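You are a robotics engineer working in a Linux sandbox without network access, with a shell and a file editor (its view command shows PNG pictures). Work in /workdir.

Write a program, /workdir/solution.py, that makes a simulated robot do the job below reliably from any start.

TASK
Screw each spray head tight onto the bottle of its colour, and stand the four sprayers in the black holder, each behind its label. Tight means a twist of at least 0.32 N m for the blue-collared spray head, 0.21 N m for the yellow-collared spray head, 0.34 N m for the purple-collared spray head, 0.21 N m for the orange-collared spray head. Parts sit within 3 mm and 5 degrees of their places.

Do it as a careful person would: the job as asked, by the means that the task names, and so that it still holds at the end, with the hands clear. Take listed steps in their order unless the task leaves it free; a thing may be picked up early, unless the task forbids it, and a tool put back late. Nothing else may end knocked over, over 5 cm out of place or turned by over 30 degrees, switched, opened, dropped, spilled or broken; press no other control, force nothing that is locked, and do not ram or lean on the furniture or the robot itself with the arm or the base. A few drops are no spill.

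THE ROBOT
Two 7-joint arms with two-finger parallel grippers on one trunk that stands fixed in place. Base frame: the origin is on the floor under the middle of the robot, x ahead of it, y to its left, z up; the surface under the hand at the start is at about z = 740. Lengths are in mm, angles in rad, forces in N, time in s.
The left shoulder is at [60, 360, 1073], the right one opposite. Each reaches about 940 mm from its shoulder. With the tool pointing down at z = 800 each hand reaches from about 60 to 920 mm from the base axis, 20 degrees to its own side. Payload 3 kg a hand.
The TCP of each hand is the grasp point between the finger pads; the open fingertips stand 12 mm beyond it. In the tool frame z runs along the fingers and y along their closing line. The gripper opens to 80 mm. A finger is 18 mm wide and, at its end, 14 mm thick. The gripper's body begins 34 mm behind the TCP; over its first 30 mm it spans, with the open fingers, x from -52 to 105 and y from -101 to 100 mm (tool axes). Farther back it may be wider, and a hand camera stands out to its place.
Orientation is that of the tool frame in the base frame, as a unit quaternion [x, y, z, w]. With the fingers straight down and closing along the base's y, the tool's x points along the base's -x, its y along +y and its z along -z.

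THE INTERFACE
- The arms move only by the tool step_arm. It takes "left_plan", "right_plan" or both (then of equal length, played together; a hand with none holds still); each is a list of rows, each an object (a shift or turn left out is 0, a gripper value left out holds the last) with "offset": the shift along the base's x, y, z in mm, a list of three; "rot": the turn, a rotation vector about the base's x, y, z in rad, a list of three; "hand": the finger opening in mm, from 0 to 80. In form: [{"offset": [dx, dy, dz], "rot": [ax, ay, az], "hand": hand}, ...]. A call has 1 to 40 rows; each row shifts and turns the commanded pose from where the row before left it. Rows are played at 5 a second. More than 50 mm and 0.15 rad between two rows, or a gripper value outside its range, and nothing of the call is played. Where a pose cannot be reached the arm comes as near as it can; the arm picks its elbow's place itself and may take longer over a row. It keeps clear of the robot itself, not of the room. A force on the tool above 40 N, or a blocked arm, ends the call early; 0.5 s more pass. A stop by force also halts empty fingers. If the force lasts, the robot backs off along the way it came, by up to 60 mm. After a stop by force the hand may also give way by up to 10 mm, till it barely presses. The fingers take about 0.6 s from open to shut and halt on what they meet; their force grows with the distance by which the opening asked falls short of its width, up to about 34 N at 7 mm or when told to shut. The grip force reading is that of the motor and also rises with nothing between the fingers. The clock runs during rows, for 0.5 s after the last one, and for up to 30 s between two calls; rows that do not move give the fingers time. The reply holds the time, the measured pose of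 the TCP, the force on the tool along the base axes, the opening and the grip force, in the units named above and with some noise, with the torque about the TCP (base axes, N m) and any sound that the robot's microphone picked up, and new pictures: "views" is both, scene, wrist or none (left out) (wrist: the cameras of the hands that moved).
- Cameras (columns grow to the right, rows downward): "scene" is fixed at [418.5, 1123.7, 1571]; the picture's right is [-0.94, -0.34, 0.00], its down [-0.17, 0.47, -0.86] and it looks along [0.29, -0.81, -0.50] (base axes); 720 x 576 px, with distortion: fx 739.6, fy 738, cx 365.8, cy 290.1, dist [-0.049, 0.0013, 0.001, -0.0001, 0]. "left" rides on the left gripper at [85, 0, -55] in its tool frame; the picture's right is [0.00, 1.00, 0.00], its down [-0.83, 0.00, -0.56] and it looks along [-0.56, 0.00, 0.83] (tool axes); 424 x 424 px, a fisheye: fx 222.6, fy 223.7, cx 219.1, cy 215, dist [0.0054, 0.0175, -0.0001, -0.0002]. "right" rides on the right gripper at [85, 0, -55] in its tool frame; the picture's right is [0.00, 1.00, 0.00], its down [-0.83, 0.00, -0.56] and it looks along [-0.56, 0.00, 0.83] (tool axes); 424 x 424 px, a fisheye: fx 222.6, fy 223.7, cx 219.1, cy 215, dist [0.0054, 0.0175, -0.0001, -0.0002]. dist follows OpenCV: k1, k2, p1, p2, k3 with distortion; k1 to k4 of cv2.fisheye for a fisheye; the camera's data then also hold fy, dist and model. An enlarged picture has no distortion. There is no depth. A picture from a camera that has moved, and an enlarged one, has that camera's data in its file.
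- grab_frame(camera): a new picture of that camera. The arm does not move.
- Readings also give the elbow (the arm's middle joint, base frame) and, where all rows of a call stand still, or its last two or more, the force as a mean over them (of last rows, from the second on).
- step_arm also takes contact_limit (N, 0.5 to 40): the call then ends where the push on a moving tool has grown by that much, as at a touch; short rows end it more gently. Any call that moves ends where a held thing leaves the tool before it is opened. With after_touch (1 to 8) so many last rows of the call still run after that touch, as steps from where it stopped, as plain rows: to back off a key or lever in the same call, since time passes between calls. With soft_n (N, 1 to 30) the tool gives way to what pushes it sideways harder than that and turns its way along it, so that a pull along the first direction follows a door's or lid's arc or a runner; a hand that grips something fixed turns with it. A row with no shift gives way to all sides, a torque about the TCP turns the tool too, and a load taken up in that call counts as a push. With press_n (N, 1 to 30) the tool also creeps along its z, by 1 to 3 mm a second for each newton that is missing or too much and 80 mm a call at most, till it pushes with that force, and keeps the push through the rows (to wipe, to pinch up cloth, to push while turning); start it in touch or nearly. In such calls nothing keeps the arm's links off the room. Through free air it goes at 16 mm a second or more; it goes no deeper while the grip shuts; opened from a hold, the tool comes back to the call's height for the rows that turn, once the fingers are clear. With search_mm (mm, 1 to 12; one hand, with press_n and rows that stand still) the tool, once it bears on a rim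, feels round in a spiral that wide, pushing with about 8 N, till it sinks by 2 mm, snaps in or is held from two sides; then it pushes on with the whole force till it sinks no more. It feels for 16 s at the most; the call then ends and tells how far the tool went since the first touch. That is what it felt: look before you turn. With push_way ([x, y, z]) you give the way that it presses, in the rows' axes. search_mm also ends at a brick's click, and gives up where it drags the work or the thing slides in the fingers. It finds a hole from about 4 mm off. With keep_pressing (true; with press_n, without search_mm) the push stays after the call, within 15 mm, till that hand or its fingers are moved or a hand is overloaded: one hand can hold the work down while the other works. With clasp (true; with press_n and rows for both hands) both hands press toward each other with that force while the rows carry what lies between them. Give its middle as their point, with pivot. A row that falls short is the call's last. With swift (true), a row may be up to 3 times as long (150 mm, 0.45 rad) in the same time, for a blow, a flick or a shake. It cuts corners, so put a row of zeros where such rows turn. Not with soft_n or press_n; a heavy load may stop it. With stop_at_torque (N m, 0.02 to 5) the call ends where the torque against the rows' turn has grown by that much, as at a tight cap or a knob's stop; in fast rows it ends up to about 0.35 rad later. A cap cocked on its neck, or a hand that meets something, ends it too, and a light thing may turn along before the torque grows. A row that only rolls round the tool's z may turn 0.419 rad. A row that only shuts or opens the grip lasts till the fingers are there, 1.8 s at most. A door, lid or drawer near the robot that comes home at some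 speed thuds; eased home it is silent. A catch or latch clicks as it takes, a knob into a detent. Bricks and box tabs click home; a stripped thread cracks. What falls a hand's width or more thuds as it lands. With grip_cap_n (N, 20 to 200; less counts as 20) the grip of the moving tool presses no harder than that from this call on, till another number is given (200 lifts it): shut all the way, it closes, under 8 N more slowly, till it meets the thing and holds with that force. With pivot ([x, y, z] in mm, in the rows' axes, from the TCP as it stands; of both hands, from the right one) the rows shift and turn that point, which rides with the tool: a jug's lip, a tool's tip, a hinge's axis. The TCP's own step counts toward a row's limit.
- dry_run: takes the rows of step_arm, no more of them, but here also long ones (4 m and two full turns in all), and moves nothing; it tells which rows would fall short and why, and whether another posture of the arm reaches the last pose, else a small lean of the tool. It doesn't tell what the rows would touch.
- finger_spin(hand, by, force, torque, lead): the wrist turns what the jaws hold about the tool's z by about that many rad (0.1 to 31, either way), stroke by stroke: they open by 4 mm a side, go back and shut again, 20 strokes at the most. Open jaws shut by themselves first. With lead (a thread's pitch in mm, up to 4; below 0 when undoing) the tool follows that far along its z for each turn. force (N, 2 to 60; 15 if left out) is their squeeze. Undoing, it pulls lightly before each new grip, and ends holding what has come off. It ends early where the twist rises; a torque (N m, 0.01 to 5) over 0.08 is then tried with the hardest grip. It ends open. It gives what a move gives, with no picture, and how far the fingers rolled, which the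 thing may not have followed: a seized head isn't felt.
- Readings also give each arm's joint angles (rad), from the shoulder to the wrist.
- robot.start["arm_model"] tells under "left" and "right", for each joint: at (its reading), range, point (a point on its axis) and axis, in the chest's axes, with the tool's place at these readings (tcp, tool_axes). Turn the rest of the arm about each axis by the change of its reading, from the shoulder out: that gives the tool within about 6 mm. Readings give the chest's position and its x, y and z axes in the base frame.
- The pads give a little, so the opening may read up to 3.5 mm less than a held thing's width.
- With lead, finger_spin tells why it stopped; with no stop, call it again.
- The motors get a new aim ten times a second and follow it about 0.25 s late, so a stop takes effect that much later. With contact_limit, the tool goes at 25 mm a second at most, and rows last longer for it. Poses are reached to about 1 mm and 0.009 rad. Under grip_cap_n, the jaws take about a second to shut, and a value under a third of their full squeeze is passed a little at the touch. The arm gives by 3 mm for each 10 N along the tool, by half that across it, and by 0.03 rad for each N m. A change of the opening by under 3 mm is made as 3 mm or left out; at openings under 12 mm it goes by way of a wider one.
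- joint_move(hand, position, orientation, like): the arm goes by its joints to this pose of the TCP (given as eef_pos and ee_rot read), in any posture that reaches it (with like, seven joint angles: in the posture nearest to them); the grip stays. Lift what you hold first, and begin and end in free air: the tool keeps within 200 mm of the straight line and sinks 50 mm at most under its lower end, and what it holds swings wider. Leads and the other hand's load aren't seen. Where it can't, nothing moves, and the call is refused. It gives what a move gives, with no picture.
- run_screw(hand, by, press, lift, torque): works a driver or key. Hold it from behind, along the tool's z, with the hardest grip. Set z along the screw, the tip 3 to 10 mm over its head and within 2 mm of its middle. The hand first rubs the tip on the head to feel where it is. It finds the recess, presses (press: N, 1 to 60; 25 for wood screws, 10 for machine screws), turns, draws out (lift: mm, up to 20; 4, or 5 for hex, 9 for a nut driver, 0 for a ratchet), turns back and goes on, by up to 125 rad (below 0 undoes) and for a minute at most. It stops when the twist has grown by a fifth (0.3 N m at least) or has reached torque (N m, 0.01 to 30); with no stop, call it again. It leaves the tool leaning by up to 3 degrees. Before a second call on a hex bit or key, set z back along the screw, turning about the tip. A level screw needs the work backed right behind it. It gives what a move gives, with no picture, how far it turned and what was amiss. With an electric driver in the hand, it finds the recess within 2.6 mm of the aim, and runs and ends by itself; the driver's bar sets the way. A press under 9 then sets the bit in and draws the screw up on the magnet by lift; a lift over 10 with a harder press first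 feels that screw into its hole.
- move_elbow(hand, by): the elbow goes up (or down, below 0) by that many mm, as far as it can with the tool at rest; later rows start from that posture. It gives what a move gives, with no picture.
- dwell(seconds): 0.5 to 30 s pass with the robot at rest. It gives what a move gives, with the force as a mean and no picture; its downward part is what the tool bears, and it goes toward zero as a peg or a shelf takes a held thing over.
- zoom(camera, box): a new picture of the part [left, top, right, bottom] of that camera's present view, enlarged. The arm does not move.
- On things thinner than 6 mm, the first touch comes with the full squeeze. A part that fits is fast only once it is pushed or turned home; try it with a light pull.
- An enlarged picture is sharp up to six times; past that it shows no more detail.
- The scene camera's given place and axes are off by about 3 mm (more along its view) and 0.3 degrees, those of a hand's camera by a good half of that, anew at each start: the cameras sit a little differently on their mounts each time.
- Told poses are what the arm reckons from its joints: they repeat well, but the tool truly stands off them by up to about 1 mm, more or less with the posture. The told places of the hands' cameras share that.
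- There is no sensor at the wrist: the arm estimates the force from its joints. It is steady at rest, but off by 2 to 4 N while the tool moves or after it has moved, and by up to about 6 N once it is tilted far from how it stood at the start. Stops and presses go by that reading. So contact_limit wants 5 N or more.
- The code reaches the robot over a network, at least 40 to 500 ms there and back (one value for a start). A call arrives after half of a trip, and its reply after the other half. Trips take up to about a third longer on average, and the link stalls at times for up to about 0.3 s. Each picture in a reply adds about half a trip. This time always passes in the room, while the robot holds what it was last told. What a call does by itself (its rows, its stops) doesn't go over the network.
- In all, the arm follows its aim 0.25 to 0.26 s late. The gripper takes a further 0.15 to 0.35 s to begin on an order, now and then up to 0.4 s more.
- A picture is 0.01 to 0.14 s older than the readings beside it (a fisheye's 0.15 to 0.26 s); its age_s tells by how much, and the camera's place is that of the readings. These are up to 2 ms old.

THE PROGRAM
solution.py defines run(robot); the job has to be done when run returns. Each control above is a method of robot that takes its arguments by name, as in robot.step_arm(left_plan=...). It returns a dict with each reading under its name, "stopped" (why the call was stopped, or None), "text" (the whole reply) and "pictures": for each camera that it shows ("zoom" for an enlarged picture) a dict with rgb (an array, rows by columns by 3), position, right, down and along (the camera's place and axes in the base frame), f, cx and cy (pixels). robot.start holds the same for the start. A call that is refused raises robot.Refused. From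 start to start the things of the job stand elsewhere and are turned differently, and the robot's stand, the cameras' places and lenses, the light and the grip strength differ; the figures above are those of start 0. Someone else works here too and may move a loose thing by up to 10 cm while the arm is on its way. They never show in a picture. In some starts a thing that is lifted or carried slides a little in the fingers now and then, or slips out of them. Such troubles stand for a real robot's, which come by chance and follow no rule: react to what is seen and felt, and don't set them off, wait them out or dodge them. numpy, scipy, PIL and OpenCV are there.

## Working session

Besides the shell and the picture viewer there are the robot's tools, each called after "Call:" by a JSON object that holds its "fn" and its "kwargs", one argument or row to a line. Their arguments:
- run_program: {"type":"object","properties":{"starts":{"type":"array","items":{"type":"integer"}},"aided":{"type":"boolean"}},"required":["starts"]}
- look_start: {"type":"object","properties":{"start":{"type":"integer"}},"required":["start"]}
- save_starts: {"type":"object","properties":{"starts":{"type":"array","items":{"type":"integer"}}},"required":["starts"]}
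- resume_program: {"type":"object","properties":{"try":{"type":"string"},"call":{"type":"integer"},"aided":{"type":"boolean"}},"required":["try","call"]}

Start 0 reads:
time_s: 0.0
left_eef_pos: [487.3, 231.6, 1075.0]
left_ee_rot: [0.0, 1.0, 0.0, 0.0]
left_contact_force: [0.0, 0.0, 0.0]
left_ft_torque: [0.0, 0.0, 0.0]
left_grip_width: 80.0
left_grip_force: 0.1
left_joint angles: [0.157, -0.309, 0.127, 2.391, 0.045, 1.056, 0.257]
left_elbow: [40.8, 352.0, 1399.2]
right_eef_pos: [625.3, -275.7, 1069.7]
right_ee_rot: [-0.001, 1.0, 0.0, 0.0]
right_contact_force: [0.0, 0.0, 0.0]
right_ft_torque: [0.0, 0.0, 0.0]
right_grip_width: 80.0
right_grip_force: 0.0
right_joint angles: [0.089, 0.072, 0.059, 1.983, -0.005, 1.086, 0.15]
right_elbow: [164.1, -345.9, 1382.0]
chest position: [0.1, 0.2, 1073.1]
chest axes: [[1.0, 0.0004, 0.0], [-0.0004, 1.0, 0.0], [0.0, 0.0, 1.0]]
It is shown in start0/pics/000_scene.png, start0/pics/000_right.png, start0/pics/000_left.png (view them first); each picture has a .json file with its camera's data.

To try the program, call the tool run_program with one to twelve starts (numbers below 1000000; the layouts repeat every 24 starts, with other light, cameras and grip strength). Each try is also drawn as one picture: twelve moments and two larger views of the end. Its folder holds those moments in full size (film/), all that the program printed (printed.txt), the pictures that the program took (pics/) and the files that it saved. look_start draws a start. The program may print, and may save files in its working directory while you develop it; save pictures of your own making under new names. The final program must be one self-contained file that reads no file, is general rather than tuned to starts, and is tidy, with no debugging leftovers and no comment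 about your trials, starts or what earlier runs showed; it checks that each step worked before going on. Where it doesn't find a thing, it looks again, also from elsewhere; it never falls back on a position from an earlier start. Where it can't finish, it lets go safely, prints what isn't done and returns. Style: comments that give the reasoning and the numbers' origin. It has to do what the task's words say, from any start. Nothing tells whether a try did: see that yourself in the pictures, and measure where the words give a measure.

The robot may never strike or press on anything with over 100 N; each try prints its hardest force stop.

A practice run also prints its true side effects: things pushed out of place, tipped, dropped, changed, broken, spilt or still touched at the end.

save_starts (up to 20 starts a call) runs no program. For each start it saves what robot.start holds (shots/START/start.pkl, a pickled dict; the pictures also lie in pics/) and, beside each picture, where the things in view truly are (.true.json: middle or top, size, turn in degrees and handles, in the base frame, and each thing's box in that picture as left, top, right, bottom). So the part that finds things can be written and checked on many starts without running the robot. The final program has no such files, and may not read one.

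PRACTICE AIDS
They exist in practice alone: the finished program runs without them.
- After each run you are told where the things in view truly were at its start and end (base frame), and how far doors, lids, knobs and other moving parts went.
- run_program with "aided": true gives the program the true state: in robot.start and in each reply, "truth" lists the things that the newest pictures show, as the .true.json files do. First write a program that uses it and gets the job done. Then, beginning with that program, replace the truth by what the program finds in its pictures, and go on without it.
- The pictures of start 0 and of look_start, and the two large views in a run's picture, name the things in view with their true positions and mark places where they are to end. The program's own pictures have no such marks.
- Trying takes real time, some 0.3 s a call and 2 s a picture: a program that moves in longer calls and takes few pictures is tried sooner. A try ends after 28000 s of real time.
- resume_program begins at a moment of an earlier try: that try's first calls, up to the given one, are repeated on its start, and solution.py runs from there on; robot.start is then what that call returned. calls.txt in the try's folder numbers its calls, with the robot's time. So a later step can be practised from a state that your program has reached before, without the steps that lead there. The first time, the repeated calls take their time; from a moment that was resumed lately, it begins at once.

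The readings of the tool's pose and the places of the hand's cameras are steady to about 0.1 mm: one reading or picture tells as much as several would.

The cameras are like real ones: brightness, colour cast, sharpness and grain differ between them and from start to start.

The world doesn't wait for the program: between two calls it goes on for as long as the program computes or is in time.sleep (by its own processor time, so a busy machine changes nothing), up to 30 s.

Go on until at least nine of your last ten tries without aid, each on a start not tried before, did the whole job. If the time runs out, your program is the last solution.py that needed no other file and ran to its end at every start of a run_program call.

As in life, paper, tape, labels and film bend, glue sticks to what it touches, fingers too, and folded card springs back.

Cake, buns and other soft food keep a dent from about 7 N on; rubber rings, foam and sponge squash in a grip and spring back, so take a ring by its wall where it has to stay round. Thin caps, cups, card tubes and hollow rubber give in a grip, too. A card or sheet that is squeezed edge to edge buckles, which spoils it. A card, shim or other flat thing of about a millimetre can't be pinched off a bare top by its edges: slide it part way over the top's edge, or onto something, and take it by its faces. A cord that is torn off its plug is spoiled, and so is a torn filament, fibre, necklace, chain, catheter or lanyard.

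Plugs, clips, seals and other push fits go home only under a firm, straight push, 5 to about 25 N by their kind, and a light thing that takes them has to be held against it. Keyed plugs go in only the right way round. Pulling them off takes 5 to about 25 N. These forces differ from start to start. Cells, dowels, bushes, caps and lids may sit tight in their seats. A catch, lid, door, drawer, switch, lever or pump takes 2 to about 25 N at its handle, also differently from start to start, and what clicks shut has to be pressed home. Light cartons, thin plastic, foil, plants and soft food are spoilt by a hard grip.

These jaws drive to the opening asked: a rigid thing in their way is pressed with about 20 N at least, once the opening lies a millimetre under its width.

```bash
cd /workdir && ls -laR . | head -50 && for f in start0/pics/*.json; do echo $f; cat $f; echo; done; nproc; free -g; python3 -V; pip list 2>/dev/null
```

```text
.:
total 16
drwxr-xr-x  4 agent agent 4096 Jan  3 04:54 .
drwxr-xr-x 22 root  root  4096 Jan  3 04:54 ..
drwxr-xr-x  2 agent agent 4096 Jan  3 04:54 pics
drwxr-xr-x  3 agent agent 4096 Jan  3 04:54 start0

./pics:
total 8
drwxr-xr-x 2 agent agent 4096 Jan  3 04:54 .
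drwxr-xr-x 4 agent agent 4096 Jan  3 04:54 ..

./start0:
total 12
drwxr-xr-x 3 agent agent 4096 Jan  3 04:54 .
drwxr-xr-x 4 agent agent 4096 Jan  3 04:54 ..
drwxr-xr-x 2 agent agent 4096 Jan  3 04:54 pics

./start0/pics:
total 1096
drwxr-xr-x 2 agent agent   4096 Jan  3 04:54 .
drwxr-xr-x 3 agent agent   4096 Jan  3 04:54 ..
-rw-r--r-- 1 agent agent    270 Jan  1  1970 000_left.json
-rw-r--r-- 1 agent agent 270764 Jan  1  1970 000_left.png
-rw-r--r-- 1 agent agent    273 Jan  1  1970 000_right.json
-rw-r--r-- 1 agent agent 212554 Jan  1  1970 000_right.png
-rw-r--r-- 1 agent agent    274 Jan  1  1970 000_scene.json
-rw-r--r-- 1 agent agent 612375 Jan  1  1970 000_scene.png
start0/pics/000_left.json
{"position": [401.9, 231.7, 1129.8], "right": [-0.0007, 1.0, -0.0016], "down": [0.827, 0.0015, 0.5623], "along": [0.5623, -0.0009, -0.827], "f": 222.6, "cx": 219.1, "cy": 215.0, "fy": 223.7, "dist": [0.0054, 0.0175, -0.0001, -0.0002], "model": "fisheye", "age_s": 0.208}
start0/pics/000_right.json
{"position": [539.7, -275.9, 1125.2], "right": [-0.0012, 1.0, -0.0018], "down": [0.8266, 0.0019, 0.5628], "along": [0.5628, -0.0008, -0.8266], "f": 222.6, "cx": 219.1, "cy": 215.0, "fy": 223.7, "dist": [0.0054, 0.0175, -0.0001, -0.0002], "model": "fisheye", "age_s": 0.165}
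start0/pics/000_scene.json
{"position": [418.5, 1123.7, 1571.0], "right": [-0.9422, -0.3351, 0.0], "down": [-0.1687, 0.4745, -0.8639], "along": [0.2895, -0.814, -0.5036], "f": 739.6, "cx": 365.8, "cy": 290.1, "fy": 738.0, "dist": [-0.049, 0.0013, 0.001, -0.0001, 0], "model": "radial", "age_s": 0.037}
2
               total        used        free      shared  buff/cache   available
Mem:               3           0           3           0           0           3
Swap:              0           0           0
Python 3.13.15
```

View /workdir/start0/pics/000_scene.png

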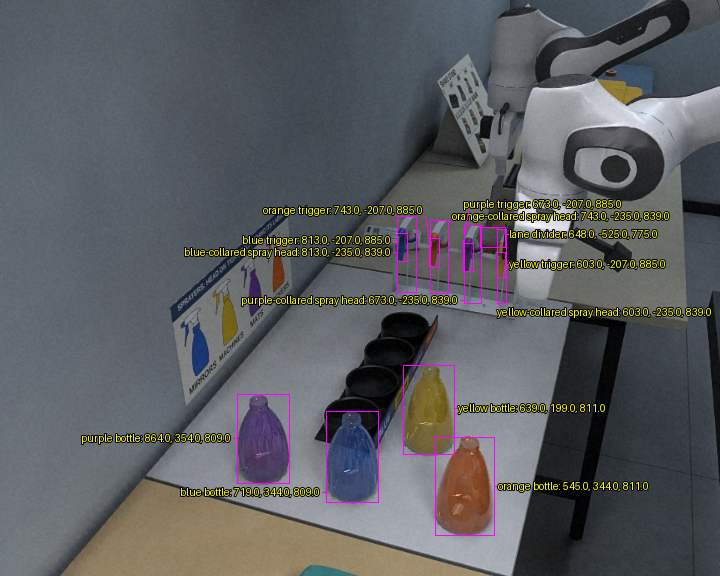

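View /workdir/start0/pics/000_left.png

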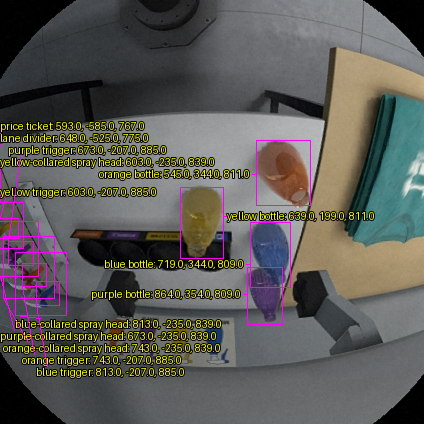

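View /workdir/start0/pics/000_right.png

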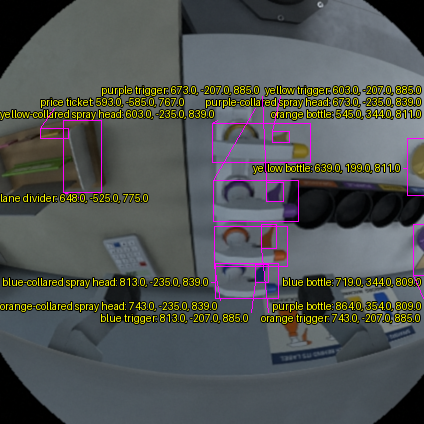

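Call:
{"fn": "save_starts", "kwargs": {
  "starts": [0,1,2,3,4,5,6,7,8,9,10,11]
}}

```text
shots/0: start.pkl, pics/000_scene.true.json, pics/000_right.true.json, pics/000_left.true.json
shots/1: start.pkl, pics/000_scene.true.json, pics/000_right.true.json, pics/000_left.true.json
shots/2: start.pkl, pics/000_scene.true.json, pics/000_right.true.json, pics/000_left.true.json
shots/3: start.pkl, pics/000_scene.true.json, pics/000_right.true.json, pics/000_left.true.json
shots/4: start.pkl, pics/000_scene.true.json, pics/000_right.true.json, pics/000_left.true.json
shots/5: start.pkl, pics/000_scene.true.json, pics/000_right.true.json, pics/000_left.true.json
shots/6: start.pkl, pics/000_scene.true.json, pics/000_right.true.json, pics/000_left.true.json
shots/7: start.pkl, pics/000_scene.true.json, pics/000_right.true.json, pics/000_left.true.json
shots/8: start.pkl, pics/000_scene.true.json, pics/000_right.true.json, pics/000_left.true.json
shots/9: start.pkl, pics/000_scene.true.json, pics/000_right.true.json, pics/000_left.true.json
shots/10: start.pkl, pics/000_scene.true.json, pics/000_right.true.json, pics/000_left.true.json
shots/11: start.pkl, pics/000_scene.true.json, pics/000_right.true.json, pics/000_left.true.json
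```

Call:
{"fn": "look_start", "kwargs": {
  "start": 1
}}

```text
time_s: 0.0
left_eef_pos: [577.3, -9.1, 1105.7]
left_ee_rot: [0.0, 1.0, 0.0, 0.0]
left_contact_force: [0.0, 0.0, 0.0]
left_ft_torque: [0.0, 0.0, 0.0]
left_grip_width: 80.1
left_grip_force: 0.0
left_joint angles: [0.513, 0.25, 0.12, 1.653, -0.031, 1.241, 0.641]
left_elbow: [192.0, 273.7, 1359.1]
right_eef_pos: [255.7, -732.0, 1071.7]
right_ee_rot: [-0.001, 1.0, 0.0, 0.0]
right_contact_force: [0.0, 0.0, 0.0]
right_ft_torque: [0.0, 0.0, 0.0]
right_grip_width: 80.1
right_grip_force: 0.0
right_joint angles: [-1.082, -0.386, -0.005, 2.473, -0.003, 1.054, -1.086]
right_elbow: [40.1, -323.0, 1397.2]
chest position: [-0.0, -0.3, 1073.0]
chest axes: [[1.0, 0.0004, 0.0], [-0.0004, 1.0, 0.0], [0.0, 0.0, 1.0]]
pictures: runs/002_start1/pics/000_scene.png, runs/002_start1/pics/000_right.png, runs/002_start1/pics/000_left.png
```

```bash
cd /workdir && ls -R shots/0; cat shots/0/pics/000_scene.true.json; echo; cat shots/0/pics/000_right.true.json; echo; python3 -c "
import pickle,numpy as np
s=pickle.load(open('shots/0/start.pkl','rb'))
for k,v in s.items():
    if k=='pictures':
        for c,p in v.items(): print(c,{a:(b if a!='rgb' else b.shape) for a,b in p.items()})
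    else: print(k,v)
import cv2,scipy;print(cv2.__version__,scipy.__version__,np.__version__)
"; python3 -c "import matplotlib"; python3 -c "import torch"; python3 -c "import sklearn"; which gcc
```

```text
shots/0:
pics
start.pkl

shots/0/pics:
000_left.json
000_left.png
000_left.true.json
000_right.json
000_right.png
000_right.true.json
000_scene.json
000_scene.png
000_scene.true.json
{"time_s": 0.0, "things": [{"name": "blue bottle", "centre": [719.0, 344.0, 809.0], "size": [79.0, 79.0, 139.0], "yaw": -91.0, "tilt": 0, "foot_top_z": [740.0, 879.0], "box": [326, 411, 378, 502]}, {"name": "yellow bottle", "centre": [639.0, 199.0, 811.0], "size": [83.0, 83.0, 142.0], "yaw": -109.0, "tilt": 0, "foot_top_z": [740.0, 882.0], "box": [403, 365, 454, 454]}, {"name": "purple bottle", "centre": [864.0, 354.0, 809.0], "size": [79.0, 79.0, 139.0], "yaw": -83.0, "tilt": 0, "foot_top_z": [740.0, 879.0], "box": [237, 394, 289, 483]}, {"name": "orange bottle", "centre": [545.0, 344.0, 811.0], "size": [83.0, 83.0, 142.0], "yaw": -61.0, "tilt": 0, "foot_top_z": [740.0, 882.0], "box": [435, 437, 494, 535]}, {"name": "blue-collared spray head", "centre": [813.0, -235.0, 839.0], "size": [95.0, 34.0, 178.0], "yaw": -90.0, "tilt": 0, "foot_top_z": [750.0, 928.0], "box": [397, 216, 416, 292]}, {"name": "yellow-collared spray head", "centre": [603.0, -235.0, 839.0], "size": [95.0, 34.0, 178.0], "yaw": -90.0, "tilt": 0, "foot_top_z": [750.0, 928.0], "box": [497, 229, 506, 303]}, {"name": "purple-collared spray head", "centre": [673.0, -235.0, 839.0], "size": [95.0, 34.0, 178.0], "yaw": -90.0, "tilt": 0, "foot_top_z": [750.0, 928.0], "box": [464, 225, 481, 303]}, {"name": "orange-collared spray head", "centre": [743.0, -235.0, 839.0], "size": [95.0, 34.0, 178.0], "yaw": -90.0, "tilt": 0, "foot_top_z":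 [750.0, 928.0], "box": [430, 220, 448, 293]}, {"name": "yellow trigger", "centre": [603.0, -207.0, 885.0], "moves": "turns", "axis": [-1.0, 0.0, 0.0], "pivot": [603.0, -212.0, 911.0], "now": -0.0, "shut_open": [0.0, 20.0], "box": [497, 252, 505, 277]}, {"name": "purple trigger", "centre": [673.0, -207.0, 885.0], "moves": "turns", "axis": [-1.0, 0.0, 0.0], "pivot": [673.0, -212.0, 911.0], "now": -0.0, "shut_open": [0.0, 20.0], "box": [463, 243, 473, 271]}, {"name": "orange trigger", "centre": [743.0, -207.0, 885.0], "moves": "turns", "axis": [-1.0, 0.0, 0.0], "pivot": [743.0, -212.0, 911.0], "now": -0.0, "shut_open": [0.0, 20.0], "box": [429, 238, 439, 266]}, {"name": "blue trigger", "centre": [813.0, -207.0, 885.0], "moves": "turns", "axis": [-1.0, 0.0, 0.0], "pivot": [813.0, -212.0, 911.0], "now": -0.0, "shut_open": [0.0, 20.0], "box": [397, 233, 407, 261]}, {"name": "lane divider", "centre": [648.0, -525.0, 775.0], "size": [3.0, 120.0, 58.0], "yaw": -90.0, "tilt": 0, "foot_top_z": [746.0, 804.0], "box": [480, 227, 505, 247]}, {"name": "price ticket", "centre": [593.0, -585.0, 767.0], "size": [46.0, 4.0, 42.0], "yaw": -90.0, "tilt": 0, "foot_top_z": [746.0, 788.0]}]}
{"time_s": 0.0, "things": [{"name": "blue bottle", "centre": [719.0, 344.0, 809.0], "size": [79.0, 79.0, 139.0], "yaw": -91.0, "tilt": 0, "foot_top_z": [740.0, 879.0], "box": [434, 180, 480, 227]}, {"name": "yellow bottle", "centre": [639.0, 199.0, 811.0], "size": [83.0, 83.0, 142.0], "yaw": -109.0, "tilt": 0, "foot_top_z": [740.0, 882.0], "box": [407, 138, 471, 195]}, {"name": "purple bottle", "centre": [864.0, 354.0, 809.0], "size": [79.0, 79.0, 139.0], "yaw": -83.0, "tilt": 0, "foot_top_z": [740.0, 879.0], "box": [413, 224, 457, 275]}, {"name": "orange bottle", "centre": [545.0, 344.0, 811.0], "size": [83.0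, 83.0, 142.0], "yaw": -61.0, "tilt": 0, "foot_top_z": [740.0, 882.0], "box": [449, 108, 476, 155]}, {"name": "blue-collared spray head", "centre": [813.0, -235.0, 839.0], "size": [95.0, 34.0, 178.0], "yaw": -90.0, "tilt": 0, "foot_top_z": [750.0, 928.0], "box": [215, 263, 278, 298]}, {"name": "yellow-collared spray head", "centre": [603.0, -235.0, 839.0], "size": [95.0, 34.0, 178.0], "yaw": -90.0, "tilt": 0, "foot_top_z": [750.0, 928.0], "box": [212, 123, 310, 162]}, {"name": "purple-collared spray head", "centre": [673.0, -235.0, 839.0], "size": [95.0, 34.0, 178.0], "yaw": -90.0, "tilt": 0, "foot_top_z": [750.0, 928.0], "box": [213, 180, 298, 221]}, {"name": "orange-collared spray head", "centre": [743.0, -235.0, 839.0], "size": [95.0, 34.0, 178.0], "yaw": -90.0, "tilt": 0, "foot_top_z": [750.0, 928.0], "box": [214, 226, 287, 266]}, {"name": "yellow trigger", "centre": [603.0, -207.0, 885.0], "moves": "turns", "axis": [-1.0, 0.0, 0.0], "pivot": [603.0, -212.0, 911.0], "now": -0.0, "shut_open": [0.0, 20.0], "box": [272, 131, 289, 142]}, {"name": "purple trigger", "centre": [673.0, -207.0, 885.0], "moves": "turns", "axis": [-1.0, 0.0, 0.0], "pivot": [673.0, -212.0, 911.0], "now": -0.0, "shut_open": [0.0, 20.0], "box": [266, 182, 283, 201]}, {"name": "orange trigger", "centre": [743.0, -207.0, 885.0], "moves": "turns", "axis": [-1.0, 0.0, 0.0], "pivot": [743.0, -212.0, 911.0], "now": -0.0, "shut_open": [0.0, 20.0], "box": [261, 224, 276, 248]}, {"name": "blue trigger", "centre": [813.0, -207.0, 885.0], "moves": "turns", "axis": [-1.0, 0.0, 0.0], "pivot": [813.0, -212.0, 911.0], "now": -0.0, "shut_open": [0.0, 20.0], "box": [255, 264, 268, 282]}, {"name": "lane divider", "centre": [648.0, -525.0, 775.0], "size": [3.0, 120.0, 58.0], "yaw": -90.0, "tilt": 0, "foot_top_z": [746.0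, 804.0], "box": [63, 120, 101, 192]}, {"name": "price ticket", "centre": [593.0, -585.0, 767.0], "size": [46.0, 4.0, 42.0], "yaw": -90.0, "tilt": 0, "foot_top_z": [746.0, 788.0], "box": [40, 128, 68, 138]}]}
stopped None
text time_s: 0.0
left_eef_pos: [487.3, 231.6, 1075.0]
left_ee_rot: [0.0, 1.0, 0.0, 0.0]
left_contact_force: [0.0, 0.0, 0.0]
left_ft_torque: [0.0, 0.0, 0.0]
left_grip_width: 80.0
left_grip_force: 0.1
left_joint angles: [0.157, -0.309, 0.127, 2.391, 0.045, 1.056, 0.257]
left_elbow: [40.8, 352.0, 1399.2]
right_eef_pos: [625.3, -275.7, 1069.7]
right_ee_rot: [-0.001, 1.0, 0.0, 0.0]
right_contact_force: [0.0, 0.0, 0.0]
right_ft_torque: [0.0, 0.0, 0.0]
right_grip_width: 80.0
right_grip_force: 0.0
right_joint angles: [0.089, 0.072, 0.059, 1.983, -0.005, 1.086, 0.15]
right_elbow: [164.1, -345.9, 1382.0]
chest position: [0.1, 0.2, 1073.1]
chest axes: [[1.0, 0.0004, 0.0], [-0.0004, 1.0, 0.0], [0.0, 0.0, 1.0]]
time_s 0.0
left_eef_pos [487.3, 231.6, 1075.0]
left_ee_rot [0.0, 1.0, 0.0, 0.0]
left_contact_force [0.0, 0.0, 0.0]
left_ft_torque [0.0, 0.0, 0.0]
left_grip_width 80.0
left_grip_force 0.1
left_joint angles [0.157, -0.309, 0.127, 2.391, 0.045, 1.056, 0.257]
left_elbow [40.8, 352.0, 1399.2]
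right_eef_pos [625.3, -275.7, 1069.7]
right_ee_rot [-0.001, 1.0, 0.0, 0.0]
right_contact_force [0.0, 0.0, 0.0]
right_ft_torque [0.0, 0.0, 0.0]
right_grip_width 80.0
right_grip_force 0.0
right_joint angles [0.089, 0.072, 0.059, 1.983, -0.005, 1.086, 0.15]
right_elbow [164.1, -345.9, 1382.0]
chest position [0.1, 0.2, 1073.1]
chest axes [[1.0, 0.0004, 0.0], [-0.0004, 1.0, 0.0], [0.0, 0.0, 1.0]]
scene {'position': array([ 418.5, 1123.7, 1571. ]), 'right': array([-0.9422, -0.3351,  0.    ]), 'down': array([-0.1687,  0.4745, -0.8639]), 'along': array([ 0.2895, -0.814 , -0.5036]), 'f': 739.6, 'cx': 365.8, 'cy': 290.1, 'fy': 738.0, 'dist': array([-0.049 ,  0.0013,  0.001 , -0.0001,  0.    ]), 'model': 'radial', 'age_s': 0.037, 'rgb': (576, 720, 3)}
right {'position': array([ 539.7, -275.9, 1125.2]), 'right': array([-0.0012,  1.    , -0.0018]), 'down': array([0.8266, 0.0019, 0.5628]), 'along': array([ 5.628e-01, -8.000e-04, -8.266e-01]), 'f': 222.6, 'cx': 219.1, 'cy': 215.0, 'fy': 223.7, 'dist': array([ 0.0054,  0.0175, -0.0001, -0.0002]), 'model': 'fisheye', 'age_s': 0.165, 'rgb': (424, 424, 3)}
left {'position': array([ 401.9,  231.7, 1129.8]), 'right': array([-7.0e-04,  1.0e+00, -1.6e-03]), 'down': array([0.827 , 0.0015, 0.5623]), 'along': array([ 0.5623, -0.0009, -0.827 ]), 'f': 222.6, 'cx': 219.1, 'cy': 215.0, 'fy': 223.7, 'dist': array([ 0.0054,  0.0175, -0.0001, -0.0002]), 'model': 'fisheye', 'age_s': 0.208, 'rgb': (424, 424, 3)}
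arm_model {'left': {'at': [0.15621, -0.30823, 0.12793, 2.39162, 0.04451, 1.0561, 0.25639], 'range': [[-2.86234, 2.86234], [-1.72788, 1.72788], [-2.86234, 2.86234], [0.10472, 3.03687], [-2.86234, 2.86234], [-0.57596, 3.12414], [-3.64774, 2.07694]], 'point': [[60.0, 360.0, 0.0], [60.0, 360.0, 0.0], [-34.7, 374.9, 301.1], [40.7, 352.4, 325.9], [402.3, 253.8, 208.7], [402.3, 253.8, 208.7], [487.5, 231.5, 101.8]], 'axis': [[0.0, 0.0, -1.0], [0.1556, 0.9878, 0.0], [0.2998, -0.0472, -0.9528], [0.2745, 0.9608, 0.0387], [-0.8421, 0.2208, 0.492], [0.2535, 0.9673, -0.0001], [-0.0003, 0.0001, 1.0]], 'slides': [False, False, False, False, False, False, False], 'tcp': [487.5, 231.4, 1.8], 'tool_axes': [[-1.0, -0.0001, -0.0003], [-0.0001, 1.0, -0.0001], [0.0003, -0.0001, -1.0]]}, 'right': {'at': [0.08919, 0.07173, 0.05986, 1.98304, -0.00524, 1.08629, 0.1508], 'range': [[-2.86234, 2.86234], [-1.72788, 1.72788], [-2.86234, 2.86234], [0.10472, 3.03687], [-2.86234, 2.86234], [-0.57596, 3.12414], [-3.64774, 2.07694]], 'point': [[60.0, -360.0, 0.0], [60.0, -360.0, 0.0], [82.6, -358.0, 315.2], [163.9, -345.7, 309.3], [538.0, -289.2, 203.7], [538.0, -289.2, 203.7], [625.0, -275.9, 96.7]], 'axis': [[0.0, 0.0, 1.0], [-0.0892, 0.996, 0.0], [0.0714, 0.0064, 0.9974], [-0.1484, 0.9889, 0.0043], [0.8751, 0.1333, -0.4652], [-0.1508, 0.9886, -0.0004], [0.0007, -0.0003, -1.0]], 'slides': [False, False, False, False, False, False, False], 'tcp': [625.1, -276.0, -3.3], 'tool_axes': [[-1.0, -0.0005, -0.0007], [-0.0005, 1.0, -0.0003], [0.0007, -0.0003, -1.0]]}}
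4.12.0 1.16.1 2.3.5Traceback (most recent call last):
  File "<string>", line 1, in <module>
    import matplotlib
ModuleNotFoundError: No module named 'matplotlib'
Traceback (most recent call last):
  File "<string>", line 1, in <module>
    import torch
ModuleNotFoundError: No module named 'torch'
Traceback (most recent call last):
  File "<string>", line 1, in <module>
    import sklearn
ModuleNotFoundError: No module named 'sklearn'
which: no gcc in (/usr/local/sbin:/usr/local/bin:/usr/sbin:/usr/bin:/sbin:/bin)
```

View /workdir/runs/002_start1/pics/000_scene.png

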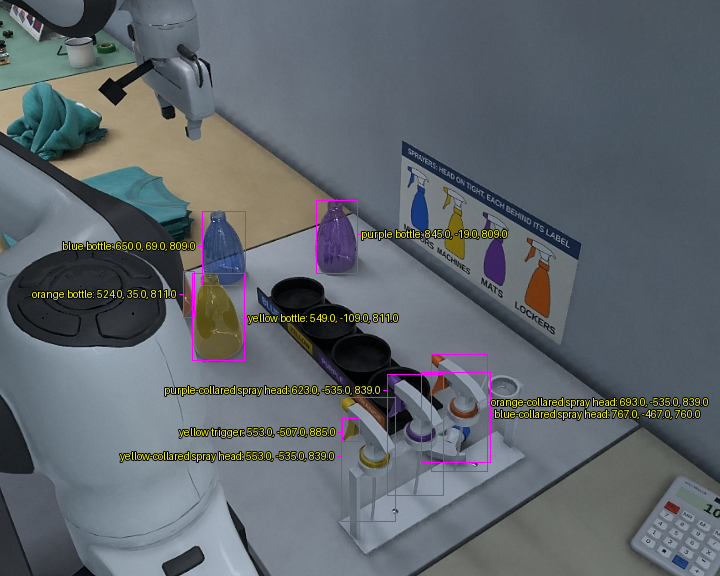

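Call:
{"fn": "save_starts", "kwargs": {
  "starts": [12,13,14,15,16,17,18,19,20,21,22,23]
}}

```text
shots/12: start.pkl, pics/000_scene.true.json, pics/000_right.true.json, pics/000_left.true.json
shots/13: start.pkl, pics/000_scene.true.json, pics/000_right.true.json, pics/000_left.true.json
shots/14: start.pkl, pics/000_scene.true.json, pics/000_right.true.json, pics/000_left.true.json
shots/15: start.pkl, pics/000_scene.true.json, pics/000_right.true.json, pics/000_left.true.json
shots/16: start.pkl, pics/000_scene.true.json, pics/000_right.true.json, pics/000_left.true.json
shots/17: start.pkl, pics/000_scene.true.json, pics/000_right.true.json, pics/000_left.true.json
shots/18: start.pkl, pics/000_scene.true.json, pics/000_right.true.json, pics/000_left.true.json
shots/19: start.pkl, pics/000_scene.true.json, pics/000_right.true.json, pics/000_left.true.json
shots/20: start.pkl, pics/000_scene.true.json, pics/000_right.true.json, pics/000_left.true.json
shots/21: start.pkl, pics/000_scene.true.json, pics/000_right.true.json, pics/000_left.true.json
shots/22: start.pkl, pics/000_scene.true.json, pics/000_right.true.json, pics/000_left.true.json
shots/23: start.pkl, pics/000_scene.true.json, pics/000_right.true.json, pics/000_left.true.json
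```

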